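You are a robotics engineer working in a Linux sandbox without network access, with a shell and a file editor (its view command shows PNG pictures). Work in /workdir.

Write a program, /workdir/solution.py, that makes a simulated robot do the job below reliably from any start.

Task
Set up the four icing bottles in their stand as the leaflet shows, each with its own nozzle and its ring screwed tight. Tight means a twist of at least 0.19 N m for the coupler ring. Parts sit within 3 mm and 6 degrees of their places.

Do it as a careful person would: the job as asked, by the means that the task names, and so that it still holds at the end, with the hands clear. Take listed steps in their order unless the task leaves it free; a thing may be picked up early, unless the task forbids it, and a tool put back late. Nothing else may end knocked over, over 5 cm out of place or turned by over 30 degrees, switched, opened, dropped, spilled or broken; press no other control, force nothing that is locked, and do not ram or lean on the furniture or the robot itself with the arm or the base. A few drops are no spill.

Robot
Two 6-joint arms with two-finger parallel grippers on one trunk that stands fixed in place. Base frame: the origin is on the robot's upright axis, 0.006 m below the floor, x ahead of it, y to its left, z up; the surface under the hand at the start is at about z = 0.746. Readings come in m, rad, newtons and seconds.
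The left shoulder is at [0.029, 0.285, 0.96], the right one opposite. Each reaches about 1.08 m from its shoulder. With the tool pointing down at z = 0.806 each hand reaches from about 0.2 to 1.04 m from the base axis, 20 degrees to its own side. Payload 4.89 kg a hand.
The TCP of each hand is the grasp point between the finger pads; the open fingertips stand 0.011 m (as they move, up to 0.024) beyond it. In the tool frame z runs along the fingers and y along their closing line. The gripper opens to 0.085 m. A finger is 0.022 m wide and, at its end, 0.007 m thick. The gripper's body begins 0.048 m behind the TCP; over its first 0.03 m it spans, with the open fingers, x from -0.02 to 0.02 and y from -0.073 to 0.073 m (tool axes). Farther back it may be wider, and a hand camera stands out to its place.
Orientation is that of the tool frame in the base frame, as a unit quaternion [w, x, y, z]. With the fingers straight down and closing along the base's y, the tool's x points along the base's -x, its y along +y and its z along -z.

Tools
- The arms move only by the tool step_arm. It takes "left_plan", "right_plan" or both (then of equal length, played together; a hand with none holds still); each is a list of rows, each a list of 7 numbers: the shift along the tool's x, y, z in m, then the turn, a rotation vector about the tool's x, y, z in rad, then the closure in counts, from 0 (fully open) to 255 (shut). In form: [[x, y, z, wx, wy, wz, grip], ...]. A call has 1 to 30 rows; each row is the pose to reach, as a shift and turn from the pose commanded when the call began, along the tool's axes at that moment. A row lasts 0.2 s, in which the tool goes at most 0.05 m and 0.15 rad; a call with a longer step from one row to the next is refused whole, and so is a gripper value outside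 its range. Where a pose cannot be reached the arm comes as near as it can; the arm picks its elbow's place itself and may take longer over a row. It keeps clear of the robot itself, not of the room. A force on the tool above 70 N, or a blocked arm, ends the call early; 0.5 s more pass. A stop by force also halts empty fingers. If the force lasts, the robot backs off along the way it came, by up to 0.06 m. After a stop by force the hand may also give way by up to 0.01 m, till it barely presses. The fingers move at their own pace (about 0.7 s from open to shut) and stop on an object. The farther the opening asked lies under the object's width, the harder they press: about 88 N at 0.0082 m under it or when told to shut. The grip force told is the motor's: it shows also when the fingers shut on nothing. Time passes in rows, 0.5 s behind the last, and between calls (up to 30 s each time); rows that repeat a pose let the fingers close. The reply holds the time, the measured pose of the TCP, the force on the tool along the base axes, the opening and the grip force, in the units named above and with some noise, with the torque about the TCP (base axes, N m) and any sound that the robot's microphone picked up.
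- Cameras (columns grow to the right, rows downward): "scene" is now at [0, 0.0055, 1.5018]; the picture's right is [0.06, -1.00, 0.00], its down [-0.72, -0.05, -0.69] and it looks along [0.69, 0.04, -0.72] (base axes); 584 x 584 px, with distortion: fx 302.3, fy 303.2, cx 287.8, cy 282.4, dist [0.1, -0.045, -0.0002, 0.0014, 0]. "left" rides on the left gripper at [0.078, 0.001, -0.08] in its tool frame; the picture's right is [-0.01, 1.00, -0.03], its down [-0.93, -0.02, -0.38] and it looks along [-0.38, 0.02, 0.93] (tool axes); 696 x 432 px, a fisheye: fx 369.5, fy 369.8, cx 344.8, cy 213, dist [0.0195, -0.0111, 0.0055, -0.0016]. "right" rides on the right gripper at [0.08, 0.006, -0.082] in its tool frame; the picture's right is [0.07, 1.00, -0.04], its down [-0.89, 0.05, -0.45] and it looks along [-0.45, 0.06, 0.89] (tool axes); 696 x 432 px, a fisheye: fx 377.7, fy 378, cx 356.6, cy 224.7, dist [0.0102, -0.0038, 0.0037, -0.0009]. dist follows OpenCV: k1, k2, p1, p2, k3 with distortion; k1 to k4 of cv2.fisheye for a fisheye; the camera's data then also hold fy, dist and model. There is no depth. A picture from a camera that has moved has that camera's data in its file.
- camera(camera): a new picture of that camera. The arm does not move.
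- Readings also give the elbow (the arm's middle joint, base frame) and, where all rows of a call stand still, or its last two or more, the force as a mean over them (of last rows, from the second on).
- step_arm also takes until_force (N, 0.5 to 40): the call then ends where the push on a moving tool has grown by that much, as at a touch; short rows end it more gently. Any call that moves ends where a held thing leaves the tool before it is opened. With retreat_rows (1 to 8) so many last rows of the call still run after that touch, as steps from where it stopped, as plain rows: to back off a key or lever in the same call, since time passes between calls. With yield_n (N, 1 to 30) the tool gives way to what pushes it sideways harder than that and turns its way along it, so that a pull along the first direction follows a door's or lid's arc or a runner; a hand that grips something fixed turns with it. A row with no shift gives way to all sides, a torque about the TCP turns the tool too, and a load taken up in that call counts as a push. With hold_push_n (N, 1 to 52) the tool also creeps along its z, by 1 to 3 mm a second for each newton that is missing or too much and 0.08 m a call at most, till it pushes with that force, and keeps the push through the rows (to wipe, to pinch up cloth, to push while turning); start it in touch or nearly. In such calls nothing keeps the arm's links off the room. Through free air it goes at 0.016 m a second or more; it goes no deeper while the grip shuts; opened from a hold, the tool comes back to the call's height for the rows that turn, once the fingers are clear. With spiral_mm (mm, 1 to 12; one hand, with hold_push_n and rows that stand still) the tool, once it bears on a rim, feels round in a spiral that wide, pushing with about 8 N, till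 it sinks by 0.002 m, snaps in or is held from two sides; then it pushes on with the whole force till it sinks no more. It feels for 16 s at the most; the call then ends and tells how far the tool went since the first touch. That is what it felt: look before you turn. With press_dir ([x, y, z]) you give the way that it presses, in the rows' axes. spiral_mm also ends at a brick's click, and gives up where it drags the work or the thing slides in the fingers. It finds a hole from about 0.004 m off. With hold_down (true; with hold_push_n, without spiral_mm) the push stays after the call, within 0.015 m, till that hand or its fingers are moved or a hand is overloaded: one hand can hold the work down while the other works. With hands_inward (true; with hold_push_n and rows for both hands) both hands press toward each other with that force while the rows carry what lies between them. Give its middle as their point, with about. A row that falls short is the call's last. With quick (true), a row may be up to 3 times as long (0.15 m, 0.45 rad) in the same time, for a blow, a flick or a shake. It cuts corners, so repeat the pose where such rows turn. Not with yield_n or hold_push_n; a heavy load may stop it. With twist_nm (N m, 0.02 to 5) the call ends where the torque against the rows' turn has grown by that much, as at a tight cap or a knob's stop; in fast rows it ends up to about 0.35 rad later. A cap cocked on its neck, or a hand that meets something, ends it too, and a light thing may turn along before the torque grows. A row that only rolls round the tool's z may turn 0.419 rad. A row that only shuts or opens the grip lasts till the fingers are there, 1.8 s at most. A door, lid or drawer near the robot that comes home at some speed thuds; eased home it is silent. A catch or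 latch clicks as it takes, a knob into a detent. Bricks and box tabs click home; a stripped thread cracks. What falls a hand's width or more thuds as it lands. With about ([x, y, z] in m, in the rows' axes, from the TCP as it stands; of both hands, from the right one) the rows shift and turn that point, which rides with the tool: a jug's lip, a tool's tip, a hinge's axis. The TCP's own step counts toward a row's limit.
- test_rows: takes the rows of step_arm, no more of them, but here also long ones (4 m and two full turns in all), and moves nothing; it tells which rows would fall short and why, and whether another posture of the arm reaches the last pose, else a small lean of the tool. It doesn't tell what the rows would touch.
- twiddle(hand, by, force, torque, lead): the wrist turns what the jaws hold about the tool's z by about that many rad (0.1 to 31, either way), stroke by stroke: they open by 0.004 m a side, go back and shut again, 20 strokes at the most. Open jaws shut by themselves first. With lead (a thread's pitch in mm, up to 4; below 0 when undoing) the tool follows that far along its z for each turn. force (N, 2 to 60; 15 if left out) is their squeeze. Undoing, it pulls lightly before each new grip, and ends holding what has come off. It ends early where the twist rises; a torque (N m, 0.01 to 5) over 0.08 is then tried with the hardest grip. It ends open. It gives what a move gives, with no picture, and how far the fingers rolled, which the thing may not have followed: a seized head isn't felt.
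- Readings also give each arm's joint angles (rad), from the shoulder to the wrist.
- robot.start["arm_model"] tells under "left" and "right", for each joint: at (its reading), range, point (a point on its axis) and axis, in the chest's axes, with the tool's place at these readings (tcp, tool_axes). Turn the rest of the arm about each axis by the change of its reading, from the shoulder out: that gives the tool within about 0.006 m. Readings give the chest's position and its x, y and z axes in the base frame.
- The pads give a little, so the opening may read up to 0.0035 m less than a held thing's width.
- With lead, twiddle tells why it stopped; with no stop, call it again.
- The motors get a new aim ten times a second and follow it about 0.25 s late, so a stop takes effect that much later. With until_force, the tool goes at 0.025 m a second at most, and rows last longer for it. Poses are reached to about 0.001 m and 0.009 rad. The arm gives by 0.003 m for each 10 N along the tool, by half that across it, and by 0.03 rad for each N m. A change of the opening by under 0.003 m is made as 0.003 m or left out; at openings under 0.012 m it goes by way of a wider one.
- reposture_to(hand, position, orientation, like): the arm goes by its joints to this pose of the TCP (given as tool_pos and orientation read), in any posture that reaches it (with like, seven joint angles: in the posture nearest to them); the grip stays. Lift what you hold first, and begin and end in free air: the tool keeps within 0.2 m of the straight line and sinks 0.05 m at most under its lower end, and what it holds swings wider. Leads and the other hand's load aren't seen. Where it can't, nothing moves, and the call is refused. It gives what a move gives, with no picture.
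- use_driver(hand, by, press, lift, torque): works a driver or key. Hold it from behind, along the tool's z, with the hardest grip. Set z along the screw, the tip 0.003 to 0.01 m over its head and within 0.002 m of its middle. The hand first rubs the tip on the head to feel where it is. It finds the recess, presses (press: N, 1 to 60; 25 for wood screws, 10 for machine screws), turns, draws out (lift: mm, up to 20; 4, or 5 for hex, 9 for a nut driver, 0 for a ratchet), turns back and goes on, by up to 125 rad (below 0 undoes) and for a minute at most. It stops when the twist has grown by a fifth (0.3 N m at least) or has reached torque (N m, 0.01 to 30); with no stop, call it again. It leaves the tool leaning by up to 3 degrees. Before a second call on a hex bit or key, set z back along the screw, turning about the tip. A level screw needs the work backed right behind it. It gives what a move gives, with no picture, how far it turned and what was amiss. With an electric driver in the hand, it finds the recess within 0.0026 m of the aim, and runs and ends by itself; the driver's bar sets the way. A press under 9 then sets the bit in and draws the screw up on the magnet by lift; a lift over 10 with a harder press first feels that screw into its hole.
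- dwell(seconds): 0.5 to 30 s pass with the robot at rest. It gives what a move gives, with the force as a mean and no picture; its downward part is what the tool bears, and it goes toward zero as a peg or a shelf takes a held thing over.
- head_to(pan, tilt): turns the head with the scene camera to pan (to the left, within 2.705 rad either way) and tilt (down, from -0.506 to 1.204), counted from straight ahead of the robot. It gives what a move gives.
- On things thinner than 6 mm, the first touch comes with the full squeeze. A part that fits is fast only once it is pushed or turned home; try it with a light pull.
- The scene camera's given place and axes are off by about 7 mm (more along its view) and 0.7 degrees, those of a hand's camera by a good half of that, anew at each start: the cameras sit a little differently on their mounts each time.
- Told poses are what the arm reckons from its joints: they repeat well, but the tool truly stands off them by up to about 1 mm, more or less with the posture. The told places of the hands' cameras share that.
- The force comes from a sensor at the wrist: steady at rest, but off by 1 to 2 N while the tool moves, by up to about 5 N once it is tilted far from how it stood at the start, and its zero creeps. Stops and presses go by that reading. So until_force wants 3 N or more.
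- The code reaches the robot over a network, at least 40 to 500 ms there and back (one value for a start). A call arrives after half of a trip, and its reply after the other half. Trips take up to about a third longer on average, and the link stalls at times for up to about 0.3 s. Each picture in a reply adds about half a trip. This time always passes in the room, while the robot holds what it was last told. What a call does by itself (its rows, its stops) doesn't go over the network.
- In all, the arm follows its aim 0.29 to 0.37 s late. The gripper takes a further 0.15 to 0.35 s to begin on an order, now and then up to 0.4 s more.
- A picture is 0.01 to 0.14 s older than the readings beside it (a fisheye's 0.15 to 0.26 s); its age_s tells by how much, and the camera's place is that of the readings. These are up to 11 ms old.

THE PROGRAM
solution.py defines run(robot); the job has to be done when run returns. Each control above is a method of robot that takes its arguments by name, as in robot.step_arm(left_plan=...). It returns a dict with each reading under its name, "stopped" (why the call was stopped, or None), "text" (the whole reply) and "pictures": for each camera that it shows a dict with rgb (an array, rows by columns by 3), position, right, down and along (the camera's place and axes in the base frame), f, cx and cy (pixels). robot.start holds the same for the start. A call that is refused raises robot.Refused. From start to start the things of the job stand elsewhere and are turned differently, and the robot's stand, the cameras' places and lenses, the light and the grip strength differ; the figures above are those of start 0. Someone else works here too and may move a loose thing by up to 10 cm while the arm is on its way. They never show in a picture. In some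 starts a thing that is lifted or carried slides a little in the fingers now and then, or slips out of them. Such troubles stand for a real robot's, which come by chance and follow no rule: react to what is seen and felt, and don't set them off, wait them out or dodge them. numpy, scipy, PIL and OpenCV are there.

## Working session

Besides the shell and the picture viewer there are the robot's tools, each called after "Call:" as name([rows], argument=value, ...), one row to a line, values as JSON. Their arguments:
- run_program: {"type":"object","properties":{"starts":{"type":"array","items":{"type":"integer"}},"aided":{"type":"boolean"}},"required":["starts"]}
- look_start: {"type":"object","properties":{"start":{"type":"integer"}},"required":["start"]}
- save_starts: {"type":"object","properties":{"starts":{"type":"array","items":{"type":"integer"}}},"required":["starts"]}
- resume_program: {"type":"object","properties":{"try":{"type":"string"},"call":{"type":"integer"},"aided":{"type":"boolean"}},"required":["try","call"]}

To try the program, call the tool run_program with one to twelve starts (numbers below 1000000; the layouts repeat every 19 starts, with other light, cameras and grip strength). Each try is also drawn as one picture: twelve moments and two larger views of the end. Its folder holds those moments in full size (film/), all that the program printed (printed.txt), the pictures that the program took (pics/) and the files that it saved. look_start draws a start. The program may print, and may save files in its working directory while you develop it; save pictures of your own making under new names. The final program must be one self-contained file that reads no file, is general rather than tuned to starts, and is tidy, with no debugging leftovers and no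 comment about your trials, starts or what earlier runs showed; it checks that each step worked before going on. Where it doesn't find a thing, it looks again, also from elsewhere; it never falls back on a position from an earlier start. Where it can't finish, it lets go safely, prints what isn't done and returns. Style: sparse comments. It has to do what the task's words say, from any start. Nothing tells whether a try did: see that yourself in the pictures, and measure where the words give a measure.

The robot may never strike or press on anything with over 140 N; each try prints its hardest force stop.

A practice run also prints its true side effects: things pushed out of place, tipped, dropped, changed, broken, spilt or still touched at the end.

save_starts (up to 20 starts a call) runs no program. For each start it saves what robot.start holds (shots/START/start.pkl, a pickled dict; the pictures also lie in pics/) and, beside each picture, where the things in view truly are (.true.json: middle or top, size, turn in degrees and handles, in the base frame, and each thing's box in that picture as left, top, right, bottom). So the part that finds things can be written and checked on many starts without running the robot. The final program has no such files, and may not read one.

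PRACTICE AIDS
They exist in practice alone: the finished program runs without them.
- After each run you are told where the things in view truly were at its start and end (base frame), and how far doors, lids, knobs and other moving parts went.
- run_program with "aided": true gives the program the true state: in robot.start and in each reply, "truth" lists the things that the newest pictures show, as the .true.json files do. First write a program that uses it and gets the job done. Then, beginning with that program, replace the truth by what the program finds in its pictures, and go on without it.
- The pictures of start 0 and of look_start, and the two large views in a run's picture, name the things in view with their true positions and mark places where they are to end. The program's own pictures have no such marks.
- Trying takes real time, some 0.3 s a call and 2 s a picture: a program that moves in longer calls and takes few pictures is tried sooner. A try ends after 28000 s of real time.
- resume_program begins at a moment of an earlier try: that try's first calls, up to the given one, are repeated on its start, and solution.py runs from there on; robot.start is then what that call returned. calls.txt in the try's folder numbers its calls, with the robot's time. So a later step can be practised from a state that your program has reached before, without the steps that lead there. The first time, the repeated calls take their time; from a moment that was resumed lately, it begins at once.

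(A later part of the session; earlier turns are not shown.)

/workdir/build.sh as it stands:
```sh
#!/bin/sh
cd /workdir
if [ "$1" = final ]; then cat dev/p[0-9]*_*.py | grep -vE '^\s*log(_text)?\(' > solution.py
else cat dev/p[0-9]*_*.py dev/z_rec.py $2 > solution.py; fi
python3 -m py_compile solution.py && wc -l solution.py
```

Call:
run_program(starts=[32,5008,5010,5062,5074,5032,5034,5065,5082,5088], aided=true)

```text
start 32: the program ran to its end; ended at 1389 s after 400 calls; force stops 0; side effects: none; picture: runs/030_start32/film.png
truly, at the start (base frame, m): bottle stand middle [0.558, 0.072, 0.76], turned 2.0 degrees; blue icing bottle middle [0.685, 0.267, 0.804], turned -66.0 degrees; green icing bottle middle [0.616, 0.405, 0.804], turned -57.0 degrees; pink icing bottle middle [0.769, 0.358, 0.804], turned -113.0 degrees; yellow icing bottle middle [0.615, 0.269, 0.804], turned -56.0 degrees; round icing nozzle middle [0.783, -0.376, 0.752], turned 173.0 degrees; star icing nozzle middle [0.733, -0.236, 0.774], turned -116.0 degrees; petal icing nozzle middle [0.843, -0.335, 0.766], turned -74.0 degrees; drop icing nozzle middle [0.826, -0.191, 0.754], turned 95.0 degrees; coupler ring middle [0.619, -0.224, 0.762], turned 88.0 degrees; coupler ring middle [0.522, -0.334, 0.748], turned -43.0 degrees; coupler ring middle [0.567, -0.228, 0.762], turned 91.0 degrees; coupler ring middle [0.621, -0.392, 0.752], turned 172.0 degrees; nozzle pan middle [0.713, -0.295, 0.752], turned -82.0 degrees; bottle pan middle [0.671, 0.352, 0.747], turned -89.0 degrees
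truly, at the end (base frame, m): bottle stand middle [0.557, 0.073, 0.76], turned 2.0 degrees; blue icing bottle middle [0.452, 0.083, 0.812], turned -92.0 degrees; green icing bottle middle [0.522, 0.085, 0.812], turned -1.0 degrees; pink icing bottle middle [0.592, 0.088, 0.812], turned -90.0 degrees; yellow icing bottle middle [0.662, 0.09, 0.812], turned -91.0 degrees; round icing nozzle middle [0.451, 0.083, 0.883], turned 10.0 degrees; star icing nozzle middle [0.522, 0.085, 0.882], turned -80.0 degrees; petal icing nozzle middle [0.592, 0.088, 0.884], turned -34.0 degrees; drop icing nozzle middle [0.662, 0.09, 0.88], turned -135.0 degrees; coupler ring middle [0.452, 0.083, 0.859], turned 101.0 degrees; coupler ring middle [0.522, 0.085, 0.859], turned -9.0 degrees; coupler ring middle [0.662, 0.09, 0.859], turned 105.0 degrees; coupler ring middle [0.592, 0.088, 0.859], turned -153.0 degrees; bottle pan middle [0.671, 0.352, 0.747], turned -89.0 degrees; candle box middle [0.537, -0.901, 0.761], turned -70.0 degrees; sprinkles jar middle [0.699, -0.814, 0.775], turned -52.0 degrees
All four bottles are set up.

start 5008: the program ran to its end; ended at 1466 s after 411 calls; force stops 0; side effects: none; picture: runs/030_start5008/film.png
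truly, at the start (base frame, m): bottle stand middle [0.594, -0.031, 0.755], turned 143.0 degrees; blue icing bottle middle [0.736, 0.192, 0.799], turned 105.0 degrees; green icing bottle middle [0.669, 0.256, 0.799], turned -141.0 degrees; pink icing bottle middle [0.534, 0.214, 0.799], turned 55.0 degrees; yellow icing bottle middle [0.611, 0.289, 0.799], turned -138.0 degrees; round icing nozzle middle [0.793, -0.232, 0.756], turned -71.0 degrees; star icing nozzle middle [0.67, -0.266, 0.769], turned -163.0 degrees; petal icing nozzle middle [0.784, -0.461, 0.753], turned -9.0 degrees; drop icing nozzle middle [0.839, -0.398, 0.749], turned 53.0 degrees; coupler ring middle [0.497, -0.272, 0.743], turned -143.0 degrees; coupler ring middle [0.601, -0.433, 0.753], turned -145.0 degrees; coupler ring middle [0.591, -0.261, 0.757], turned 34.0 degrees; coupler ring middle [0.509, -0.405, 0.743], turned -7.0 degrees; bottle pan middle [0.651, 0.22, 0.742], turned -95.0 degrees; nozzle pan middle [0.704, -0.37, 0.747], turned -96.0 degrees
truly, at the end (base frame, m): bottle stand middle [0.594, -0.031, 0.755], turned 143.0 degrees; blue icing bottle middle [0.671, -0.104, 0.807], turned 50.0 degrees; green icing bottle middle [0.614, -0.062, 0.807], turned -129.0 degrees; pink icing bottle middle [0.558, -0.02, 0.807], turned 50.0 degrees; yellow icing bottle middle [0.502, 0.021, 0.807], turned -130.0 degrees; round icing nozzle middle [0.671, -0.104, 0.878], turned -75.0 degrees; star icing nozzle middle [0.614, -0.062, 0.877], turned -179.0 degrees; petal icing nozzle middle [0.558, -0.02, 0.879], turned -86.0 degrees; drop icing nozzle middle [0.502, 0.021, 0.875], turned 149.0 degrees; coupler ring middle [0.671, -0.104, 0.853], turned -137.0 degrees; coupler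 ring middle [0.502, 0.021, 0.853], turned -86.0 degrees; coupler ring middle [0.614, -0.062, 0.853], turned 52.0 degrees; coupler ring middle [0.558, -0.02, 0.853], turned 0.0 degrees; bottle pan middle [0.652, 0.22, 0.742], turned -95.0 degrees; sprinkles jar middle [0.596, -0.783, 0.77], turned -68.0 degrees; nozzle pan middle [0.704, -0.37, 0.747], turned -96.0 degrees
Trying again: the white ring is no longer where it was.
All four bottles are set up.

start 5010: the program ran to its end; ended at 1555 s after 486 calls; force stops 0; side effects: none; picture: runs/030_start5010/film.png
truly, at the start (base frame, m): bottle stand middle [0.558, 0.072, 0.76], turned 2.0 degrees; blue icing bottle middle [0.685, 0.267, 0.804], turned -66.0 degrees; green icing bottle middle [0.616, 0.405, 0.804], turned -57.0 degrees; pink icing bottle middle [0.769, 0.358, 0.804], turned -113.0 degrees; yellow icing bottle middle [0.615, 0.269, 0.804], turned -56.0 degrees; round icing nozzle middle [0.783, -0.377, 0.752], turned 172.0 degrees; star icing nozzle middle [0.733, -0.236, 0.774], turned -116.0 degrees; petal icing nozzle middle [0.843, -0.335, 0.766], turned -74.0 degrees; drop icing nozzle middle [0.825, -0.192, 0.754], turned 95.0 degrees; coupler ring middle [0.619, -0.224, 0.762], turned 88.0 degrees; coupler ring middle [0.522, -0.334, 0.748], turned -43.0 degrees; coupler ring middle [0.567, -0.228, 0.762], turned 91.0 degrees; coupler ring middle [0.621, -0.392, 0.752], turned 172.0 degrees; nozzle pan middle [0.713, -0.295, 0.752], turned -82.0 degrees; bottle pan middle [0.671, 0.352, 0.747], turned -89.0 degrees; leaflet middle [0.989, 0.005, 0.873], turned -88.0 degrees
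truly, at the end (base frame, m): bottle stand middle [0.558, 0.073, 0.76], turned 2.0 degrees; blue icing bottle middle [0.453, 0.081, 0.812], turned -91.0 degrees; green icing bottle middle [0.523, 0.084, 0.812], turned -1.0 degrees; pink icing bottle middle [0.593, 0.087, 0.812], turned -91.0 degrees; yellow icing bottle middle [0.663, 0.089, 0.812], turned -1.0 degrees; round icing nozzle middle [0.453, 0.081, 0.883], turned -159.0 degrees; star icing nozzle middle [0.523, 0.085, 0.882], turned -92.0 degrees; petal icing nozzle middle [0.593, 0.087, 0.884], turned -41.0 degrees; drop icing nozzle middle [0.663, 0.09, 0.88], turned -156.0 degrees; coupler ring middle [0.523, 0.084, 0.859], turned 102.0 degrees; coupler ring middle [0.593, 0.087, 0.859], turned -8.0 degrees; coupler ring middle [0.453, 0.081, 0.859], turned 125.0 degrees; coupler ring middle [0.663, 0.089, 0.859], turned -153.0 degrees; bottle pan middle [0.672, 0.353, 0.747], turned -89.0 degrees; candle box middle [0.537, -0.901, 0.761], turned -70.0 degrees
Trying again: the yellow bottle slipped out of the fingers.
Trying again: the fingers did not get the yellow bottle.
Trying again: the silver nozzle slipped out of the fingers.
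Trying again: the black nozzle is no longer where it was.
All four bottles are set up.

start 5062: the program ran to its end; ended at 1355 s after 390 calls; force stops 0; side effects: none; picture: runs/030_start5062/film.png
truly, at the start (base frame, m): bottle stand middle [0.575, 0.07, 0.768], turned -69.0 degrees; blue icing bottle middle [0.813, 0.369, 0.812], turned 164.0 degrees; green icing bottle middle [0.485, 0.282, 0.808], turned -74.0 degrees; pink icing bottle middle [0.677, 0.364, 0.812], turned -16.0 degrees; yellow icing bottle middle [0.593, 0.408, 0.812], turned -130.0 degrees; round icing nozzle middle [0.812, -0.091, 0.769], turned 99.0 degrees; star icing nozzle middle [0.805, -0.322, 0.767], turned -166.0 degrees; petal icing nozzle middle [0.739, -0.11, 0.77], turned 176.0 degrees; drop icing nozzle middle [0.807, -0.258, 0.78], turned 5.0 degrees; coupler ring middle [0.711, -0.315, 0.77], turned -85.0 degrees; coupler ring middle [0.598, -0.295, 0.756], turned 175.0 degrees; coupler ring middle [0.621, -0.223, 0.77], turned -97.0 degrees; coupler ring middle [0.672, -0.175, 0.77], turned -112.0 degrees; bottle pan middle [0.678, 0.409, 0.755], turned -79.0 degrees; nozzle pan middle [0.778, -0.249, 0.76], turned -77.0 degrees
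truly, at the end (base frame, m): bottle stand middle [0.573, 0.071, 0.768], turned -68.0 degrees; blue icing bottle middle [0.546, 0.174, 0.82], turned 108.0 degrees; green icing bottle middle [0.572, 0.109, 0.82], turned -70.0 degrees; pink icing bottle middle [0.598, 0.044, 0.82], turned -72.0 degrees; yellow icing bottle middle [0.624, -0.021, 0.82], turned -162.0 degrees; round icing nozzle middle [0.546, 0.174, 0.891], turned 107.0 degrees; star icing nozzle middle [0.572, 0.109, 0.89], turned 140.0 degrees; petal icing nozzle middle [0.598, 0.044, 0.892], turned -176.0 degrees; drop icing nozzle middle [0.624, -0.021, 0.888], turned 19.0 degrees; coupler ring middle [0.546, 0.174, 0.867], turned -47.0 degrees; coupler ring middle [0.598, 0.044, 0.867], turned -156.0 degrees; coupler ring middle [0.572, 0.109, 0.867], turned -68.0 degrees; coupler ring middle [0.624, -0.021, 0.867], turned -103.0 degrees; bottle pan middle [0.678, 0.409, 0.755], turned -79.0 degrees
All four bottles are set up.

start 5074: the program ran to its end; ended at 1106 s after 349 calls; force stops 0; side effects: none; picture: runs/030_start5074/film.png
truly, at the start (base frame, m): bottle stand middle [0.673, 0.167, 0.763], turned 139.0 degrees; blue icing bottle middle [0.662, 0.457, 0.807], turned 32.0 degrees; green icing bottle middle [0.477, 0.331, 0.803], turned 119.0 degrees; pink icing bottle middle [0.672, 0.374, 0.807], turned -160.0 degrees; yellow icing bottle middle [0.732, 0.484, 0.807], turned 134.0 degrees; round icing nozzle middle [0.969, -0.18, 0.768], turned 38.0 degrees; star icing nozzle middle [0.962, -0.024, 0.767], turned -12.0 degrees; petal icing nozzle middle [0.88, -0.174, 0.779], turned -170.0 degrees; drop icing nozzle middle [0.881, 0.018,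 0.761], turned -111.0 degrees; coupler ring middle [0.794, -0.251, 0.762], turned -91.0 degrees; coupler ring middle [0.762, -0.133, 0.765], turned 92.0 degrees; coupler ring middle [0.715, -0.068, 0.765], turned 30.0 degrees; coupler ring middle [0.625, -0.165, 0.751], turned -3.0 degrees; bottle pan middle [0.703, 0.468, 0.75], turned -81.0 degrees; nozzle pan middle [0.836, -0.139, 0.754], turned -81.0 degrees; leaflet middle [1.031, 0.267, 0.876], turned -78.0 degrees
truly, at the end (base frame, m): bottle stand middle [0.673, 0.167, 0.763], turned 139.0 degrees; blue icing bottle middle [0.744, 0.088, 0.815], turned -44.0 degrees; green icing bottle middle [0.691, 0.134, 0.815], turned 136.0 degrees; pink icing bottle middle [0.638, 0.18, 0.815], turned 136.0 degrees; yellow icing bottle middle [0.585, 0.226, 0.815], turned 136.0 degrees; round icing nozzle middle [0.744, 0.089, 0.886], turned 51.0 degrees; star icing nozzle middle [0.691, 0.134, 0.885], turned -17.0 degrees; petal icing nozzle middle [0.638, 0.179, 0.887], turned -135.0 degrees; drop icing nozzle middle [0.584, 0.226, 0.883], turned -86.0 degrees; coupler ring middle [0.638, 0.18, 0.861], turned -62.0 degrees; coupler ring middle [0.744, 0.088, 0.861], turned 97.0 degrees; coupler ring middle [0.585, 0.226, 0.861], turned 35.0 degrees; coupler ring middle [0.691, 0.134, 0.861], turned 11.0 degrees; bottle pan middle [0.703, 0.468, 0.75], turned -81.0 degrees
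All four bottles are set up.

start 5032: the program ran to its end; ended at 1375 s after 376 calls; force stops 0; side effects: none; picture: runs/030_start5032/film.png
truly, at the start (base frame, m): bottle stand middle [0.575, -0.053, 0.761], turned 29.0 degrees; blue icing bottle middle [0.766, 0.258, 0.805], turned -13.0 degrees; green icing bottle middle [0.608, 0.396, 0.805], turned 0.0 degrees; pink icing bottle middle [0.617, 0.317, 0.805], turned 10.0 degrees; yellow icing bottle middle [0.719, 0.418, 0.805], turned 17.0 degrees; round icing nozzle middle [0.836, -0.374, 0.766], turned 70.0 degrees; star icing nozzle middle [0.684, -0.257, 0.775], turned 38.0 degrees; petal icing nozzle middle [0.829, -0.263, 0.767], turned 29.0 degrees; drop icing nozzle middle [0.751, -0.42, 0.763], turned -163.0 degrees; coupler ring middle [0.492, -0.313, 0.749], turned -164.0 degrees; coupler ring middle [0.542, -0.268, 0.763], turned -52.0 degrees; coupler ring middle [0.577, -0.448, 0.763], turned -8.0 degrees; coupler ring middle [0.674, -0.441, 0.76], turned -97.0 degrees; nozzle pan middle [0.712, -0.33, 0.753], turned -82.0 degrees; bottle pan middle [0.73, 0.34, 0.748], turned -106.0 degrees
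truly, at the end (base frame, m): bottle stand middle [0.575, -0.053, 0.761], turned 29.0 degrees; blue icing bottle middle [0.477, -0.093, 0.813], turned -64.0 degrees; green icing bottle middle [0.538, -0.059, 0.813], turned -64.0 degrees; pink icing bottle middle [0.599, -0.025, 0.813], turned -64.0 degrees; yellow icing bottle middle [0.66, 0.009, 0.813], turned 116.0 degrees; round icing nozzle middle [0.477, -0.093, 0.884], turned 88.0 degrees; star icing nozzle middle [0.538, -0.059, 0.883], turned 56.0 degrees; petal icing nozzle middle [0.599, -0.025, 0.885], turned 45.0 degrees; drop icing nozzle middle [0.661, 0.009, 0.881], turned -122.0 degrees; coupler ring middle [0.599, -0.025, 0.859], turned -139.0 degrees; coupler ring middle [0.538, -0.059, 0.859], turned -36.0 degrees; coupler ring middle [0.477, -0.093, 0.859], turned 33.0 degrees; coupler ring middle [0.66, 0.009, 0.859], turned -54.0 degrees; sprinkles jar middle [0.563, -0.733, 0.776], turned -89.0 degrees; bottle pan middle [0.73, 0.34, 0.748], turned -106.0 degrees; candle box middle [0.471, -0.901, 0.781], turned -6.0 degrees
Trying again: the blue bottle slipped out of the fingers.
All four bottles are set up.

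start 5034: the program ran to its end; ended at 1366 s after 378 calls; force stops 0; side effects: none; picture: runs/030_start5034/film.png
truly, at the start (base frame, m): bottle stand middle [0.695, 0.076, 0.75], turned 170.0 degrees; blue icing bottle middle [0.809, 0.413, 0.794], turned -148.0 degrees; green icing bottle middle [0.501, 0.311, 0.79], turned 96.0 degrees; pink icing bottle middle [0.871, 0.447, 0.794], turned -18.0 degrees; yellow icing bottle middle [0.745, 0.396, 0.794], turned 122.0 degrees; round icing nozzle middle [0.807, -0.322, 0.747], turned 1.0 degrees; star icing nozzle middle [0.824, -0.287, 0.764], turned -107.0 degrees; petal icing nozzle middle [0.746, -0.214, 0.766], turned 16.0 degrees; drop icing nozzle middle [0.921, -0.281, 0.752], turned 71.0 degrees; coupler ring middle [0.571, -0.318, 0.738], turned 161.0 degrees; coupler ring middle [0.682, -0.142, 0.752], turned -21.0 degrees; coupler ring middle [0.62, -0.165, 0.752], turned 147.0 degrees; coupler ring middle [0.675, -0.361, 0.75], turned -82.0 degrees; nozzle pan middle [0.777, -0.247, 0.742], turned -85.0 degrees; bottle pan middle [0.783, 0.366, 0.737], turned -86.0 degrees
truly, at the end (base frame, m): bottle stand middle [0.695, 0.076, 0.75], turned 170.0 degrees; blue icing bottle middle [0.796, 0.045, 0.802], turned 167.0 degrees; green icing bottle middle [0.727, 0.057, 0.802], turned 77.0 degrees; pink icing bottle middle [0.658, 0.069, 0.802], turned -103.0 degrees; yellow icing bottle middle [0.589, 0.08, 0.802], turned 77.0 degrees; round icing nozzle middle [0.796, 0.046, 0.873], turned -116.0 degrees; star icing nozzle middle [0.728, 0.057, 0.872], turned -88.0 degrees; petal icing nozzle middle [0.659, 0.069, 0.874], turned 17.0 degrees; drop icing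 nozzle middle [0.589, 0.08, 0.87], turned 103.0 degrees; coupler ring middle [0.658, 0.069, 0.849], turned 170.0 degrees; coupler ring middle [0.796, 0.045, 0.849], turned -25.0 degrees; coupler ring middle [0.727, 0.057, 0.849], turned 160.0 degrees; coupler ring middle [0.589, 0.08, 0.849], turned -60.0 degrees; sprinkles jar middle [0.634, -0.718, 0.765], turned -99.0 degrees; candle box middle [0.545, -0.906, 0.77], turned 100.0 degrees
Trying again: the pink bottle slipped out of the fingers.
All four bottles are set up.

start 5065: the program ran to its end; ended at 1248 s after 369 calls; force stops 0; side effects: none; picture: runs/030_start5065/film.png
truly, at the start (base frame, m): bottle stand middle [0.594, -0.031, 0.755], turned 143.0 degrees; blue icing bottle middle [0.736, 0.192, 0.799], turned 105.0 degrees; green icing bottle middle [0.669, 0.256, 0.799], turned -141.0 degrees; pink icing bottle middle [0.534, 0.214, 0.799], turned 55.0 degrees; yellow icing bottle middle [0.611, 0.289, 0.799], turned -138.0 degrees; round icing nozzle middle [0.793, -0.232, 0.756], turned -71.0 degrees; star icing nozzle middle [0.67, -0.266, 0.769], turned -163.0 degrees; petal icing nozzle middle [0.82, -0.453, 0.748], turned -148.0 degrees; drop icing nozzle middle [0.832, -0.421, 0.749], turned -91.0 degrees; coupler ring middle [0.497, -0.272, 0.743], turned -143.0 degrees; coupler ring middle [0.601, -0.433, 0.753], turned -145.0 degrees; coupler ring middle [0.591, -0.261, 0.757], turned 34.0 degrees; coupler ring middle [0.509, -0.405, 0.743], turned -7.0 degrees; nozzle pan middle [0.704, -0.37, 0.747], turned -96.0 degrees; bottle pan middle [0.651, 0.22, 0.742], turned -95.0 degrees
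truly, at the end (base frame, m): bottle stand middle [0.594, -0.031, 0.755], turned 143.0 degrees; blue icing bottle middle [0.671, -0.104, 0.807], turned 51.0 degrees; green icing bottle middle [0.615, -0.062, 0.807], turned -130.0 degrees; pink icing bottle middle [0.558, -0.021, 0.807], turned 50.0 degrees; yellow icing bottle middle [0.502, 0.021, 0.807], turned -130.0 degrees; round icing nozzle middle [0.671, -0.105, 0.878], turned -73.0 degrees; star icing nozzle middle [0.615, -0.063, 0.877], turned 179.0 degrees; petal icing nozzle middle [0.559, -0.021, 0.879], turned 158.0 degrees; drop icing nozzle middle [0.502, 0.021, 0.875], turned -55.0 degrees; coupler ring middle [0.671, -0.104, 0.853], turned -132.0 degrees; coupler ring middle [0.502, 0.021, 0.853], turned -85.0 degrees; coupler ring middle [0.615, -0.062, 0.853], turned 44.0 degrees; coupler ring middle [0.558, -0.021, 0.853], turned 39.0 degrees; bottle pan middle [0.651, 0.22, 0.742], turned -95.0 degrees; sprinkles jar middle [0.596, -0.783, 0.77], turned -68.0 degrees; nozzle pan middle [0.704, -0.37, 0.747], turned -96.0 degrees
All four bottles are set up.

start 5082: the program ran to its end; ended at 1313 s after 363 calls; force stops 0; side effects: none; picture: runs/030_start5082/film.png
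truly, at the start (base frame, m): bottle stand middle [0.626, -0.101, 0.763], turned 32.0 degrees; blue icing bottle middle [0.759, 0.32, 0.807], turned -22.0 degrees; green icing bottle middle [0.607, 0.352, 0.807], turned -176.0 degrees; pink icing bottle middle [0.866, 0.267, 0.807], turned -171.0 degrees; yellow icing bottle middle [0.523, 0.221, 0.803], turned 148.0 degrees; round icing nozzle middle [0.706, -0.508, 0.768], turned -32.0 degrees; star icing nozzle middle [0.72, -0.396, 0.777], turned -154.0 degrees; petal icing nozzle middle [0.748, -0.431, 0.756], turned 77.0 degrees; drop icing nozzle middle [0.724, -0.272, 0.753], turned -33.0 degrees; coupler ring middle [0.597, -0.37, 0.765], turned -80.0 degrees; coupler ring middle [0.457, -0.297, 0.751], turned -26.0 degrees; coupler ring middle [0.5, -0.478, 0.755], turned -23.0 degrees; coupler ring middle [0.485, -0.39, 0.765], turned 37.0 degrees; nozzle pan middle [0.631, -0.401, 0.754], turned -97.0 degrees
truly, at the end (base frame, m): bottle stand middle [0.626, -0.101, 0.763], turned 32.0 degrees; blue icing bottle middle [0.53, -0.145, 0.815], turned -61.0 degrees; green icing bottle middle [0.59, -0.108, 0.815], turned -62.0 degrees; pink icing bottle middle [0.649, -0.071, 0.815], turned -62.0 degrees; yellow icing bottle middle [0.709, -0.034, 0.815], turned 119.0 degrees; round icing nozzle middle [0.53, -0.145, 0.886], turned 6.0 degrees; star icing nozzle middle [0.59, -0.108, 0.885], turned -132.0 degrees; petal icing nozzle middle [0.649, -0.072, 0.887], turned 42.0 degrees; drop icing nozzle middle [0.708, -0.035, 0.883], turned -61.0 degrees; coupler ring middle [0.53, -0.145, 0.861], turned -28.0 degrees; coupler ring middle [0.649, -0.071, 0.861], turned -2.0 degrees; coupler ring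 middle [0.709, -0.034, 0.861], turned -3.0 degrees; coupler ring middle [0.59, -0.108, 0.861], turned 53.0 degrees; nozzle pan middle [0.631, -0.401, 0.754], turned -97.0 degrees; sprinkles jar middle [0.519, -0.823, 0.777], turned -65.0 degrees; bottle pan middle [0.728, 0.285, 0.75], turned -84.0 degrees
All four bottles are set up.

start 5088: the program ran to its end; ended at 1121 s after 359 calls; force stops 0; side effects: none; picture: runs/030_start5088/film.png
truly, at the start (base frame, m): bottle stand middle [0.724, 0.056, 0.766], turned -177.0 degrees; blue icing bottle middle [0.787, 0.466, 0.81], turned 147.0 degrees; green icing bottle middle [0.844, 0.35, 0.81], turned -106.0 degrees; pink icing bottle middle [0.638, 0.358, 0.81], turned 130.0 degrees; yellow icing bottle middle [0.701, 0.335, 0.81], turned 127.0 degrees; round icing nozzle middle [0.958, -0.205, 0.771], turned -78.0 degrees; star icing nozzle middle [0.936, -0.151, 0.77], turned 33.0 degrees; petal icing nozzle middle [0.855, -0.095, 0.755], turned -12.0 degrees; drop icing nozzle middle [0.966, -0.308, 0.768], turned -13.0 degrees; coupler ring middle [0.612, -0.172, 0.754], turned 15.0 degrees; coupler ring middle [0.677, -0.232, 0.768], turned -48.0 degrees; coupler ring middle [0.725, -0.2, 0.768], turned -28.0 degrees; coupler ring middle [0.673, -0.347, 0.768], turned -54.0 degrees; nozzle pan middle [0.821, -0.238, 0.758], turned -87.0 degrees; bottle pan middle [0.75, 0.409, 0.753], turned -76.0 degrees
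truly, at the end (base frame, m): bottle stand middle [0.724, 0.056, 0.766], turned -177.0 degrees; blue icing bottle middle [0.83, 0.048, 0.818], turned 90.0 degrees; green icing bottle middle [0.76, 0.045, 0.818], turned -91.0 degrees; pink icing bottle middle [0.69, 0.041, 0.818], turned 179.0 degrees; yellow icing bottle middle [0.62, 0.037, 0.818], turned 90.0 degrees; round icing nozzle middle [0.83, 0.048, 0.889], turned -61.0 degrees; star icing nozzle middle [0.76, 0.044, 0.888], turned 45.0 degrees; petal icing nozzle middle [0.69, 0.041, 0.89], turned -16.0 degrees; drop icing nozzle middle [0.62, 0.037, 0.886], turned 16.0 degrees; coupler ring middle [0.76, 0.045, 0.864], turned 30.0 degrees; coupler ring middle [0.69, 0.041, 0.864], turned -43.0 degrees; coupler ring middle [0.62, 0.037, 0.864], turned -16.0 degrees; coupler ring middle [0.83, 0.048, 0.864], turned -35.0 degrees; sprinkles jar middle [0.728, -0.679, 0.781], turned -103.0 degrees; bottle pan middle [0.75, 0.409, 0.753], turned -76.0 degrees
All four bottles are set up.
```

```bash
cd /workdir; ./build.sh final && python3 lint.py && cp solution.py v/final1.py && grep -nE "truth|pickle|open\(|print\(|#" solution.py
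```

```text
1932 solution.py
unused def run
unused def __matmul__
long fn outline 40
unused def __str__
max line 120 >125: []
[]
206:# Edge fitting. An outline is (points, tangents, sign, used): the thing lies to the left of the tangent as the
207:# camera sees it; sign is 1 where it is the brighter side, -1 where it is the darker one, 0 where either may be.
284:# The things of the job. The leaflet gives the order of the steps and each bottle's pocket and nozzle.
302:TWIST = 0.28  # N m, a safe margin over the 0.19 that counts as tight
463:# Finding the large things in a picture
567:# Finding and measuring the parts
820:# The arms
1029:# What is known of the table, and the ways through it
1043:        # The left shoulder is clear of the wall, so the elbow may come as near to it.
1144:        # Fingertips may come close to things; the rest of the arm keeps further off.
1242:# Choosing a hand and a grasp
1268:            # On a low part the pads' lowest corner stays 7 mm under the place where they touch.
1392:# Moving about and looking
1594:# The job
1769:            # A part that bears on one side of its rim tips away from where it has to go.
1852:        # Quick strokes stop late and would drag the stand round, so the last ones are slow.
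1861:            # It binds far too early, so it is cocked: undo it and let it settle.
1911:                print(f"Trying again: {trouble}.")
1922:        print("Not done: " + "; ".join(undone) + "." if undone else "All four bottles are set up.")
1930:        print(f"Stopping: {trouble}.")
```

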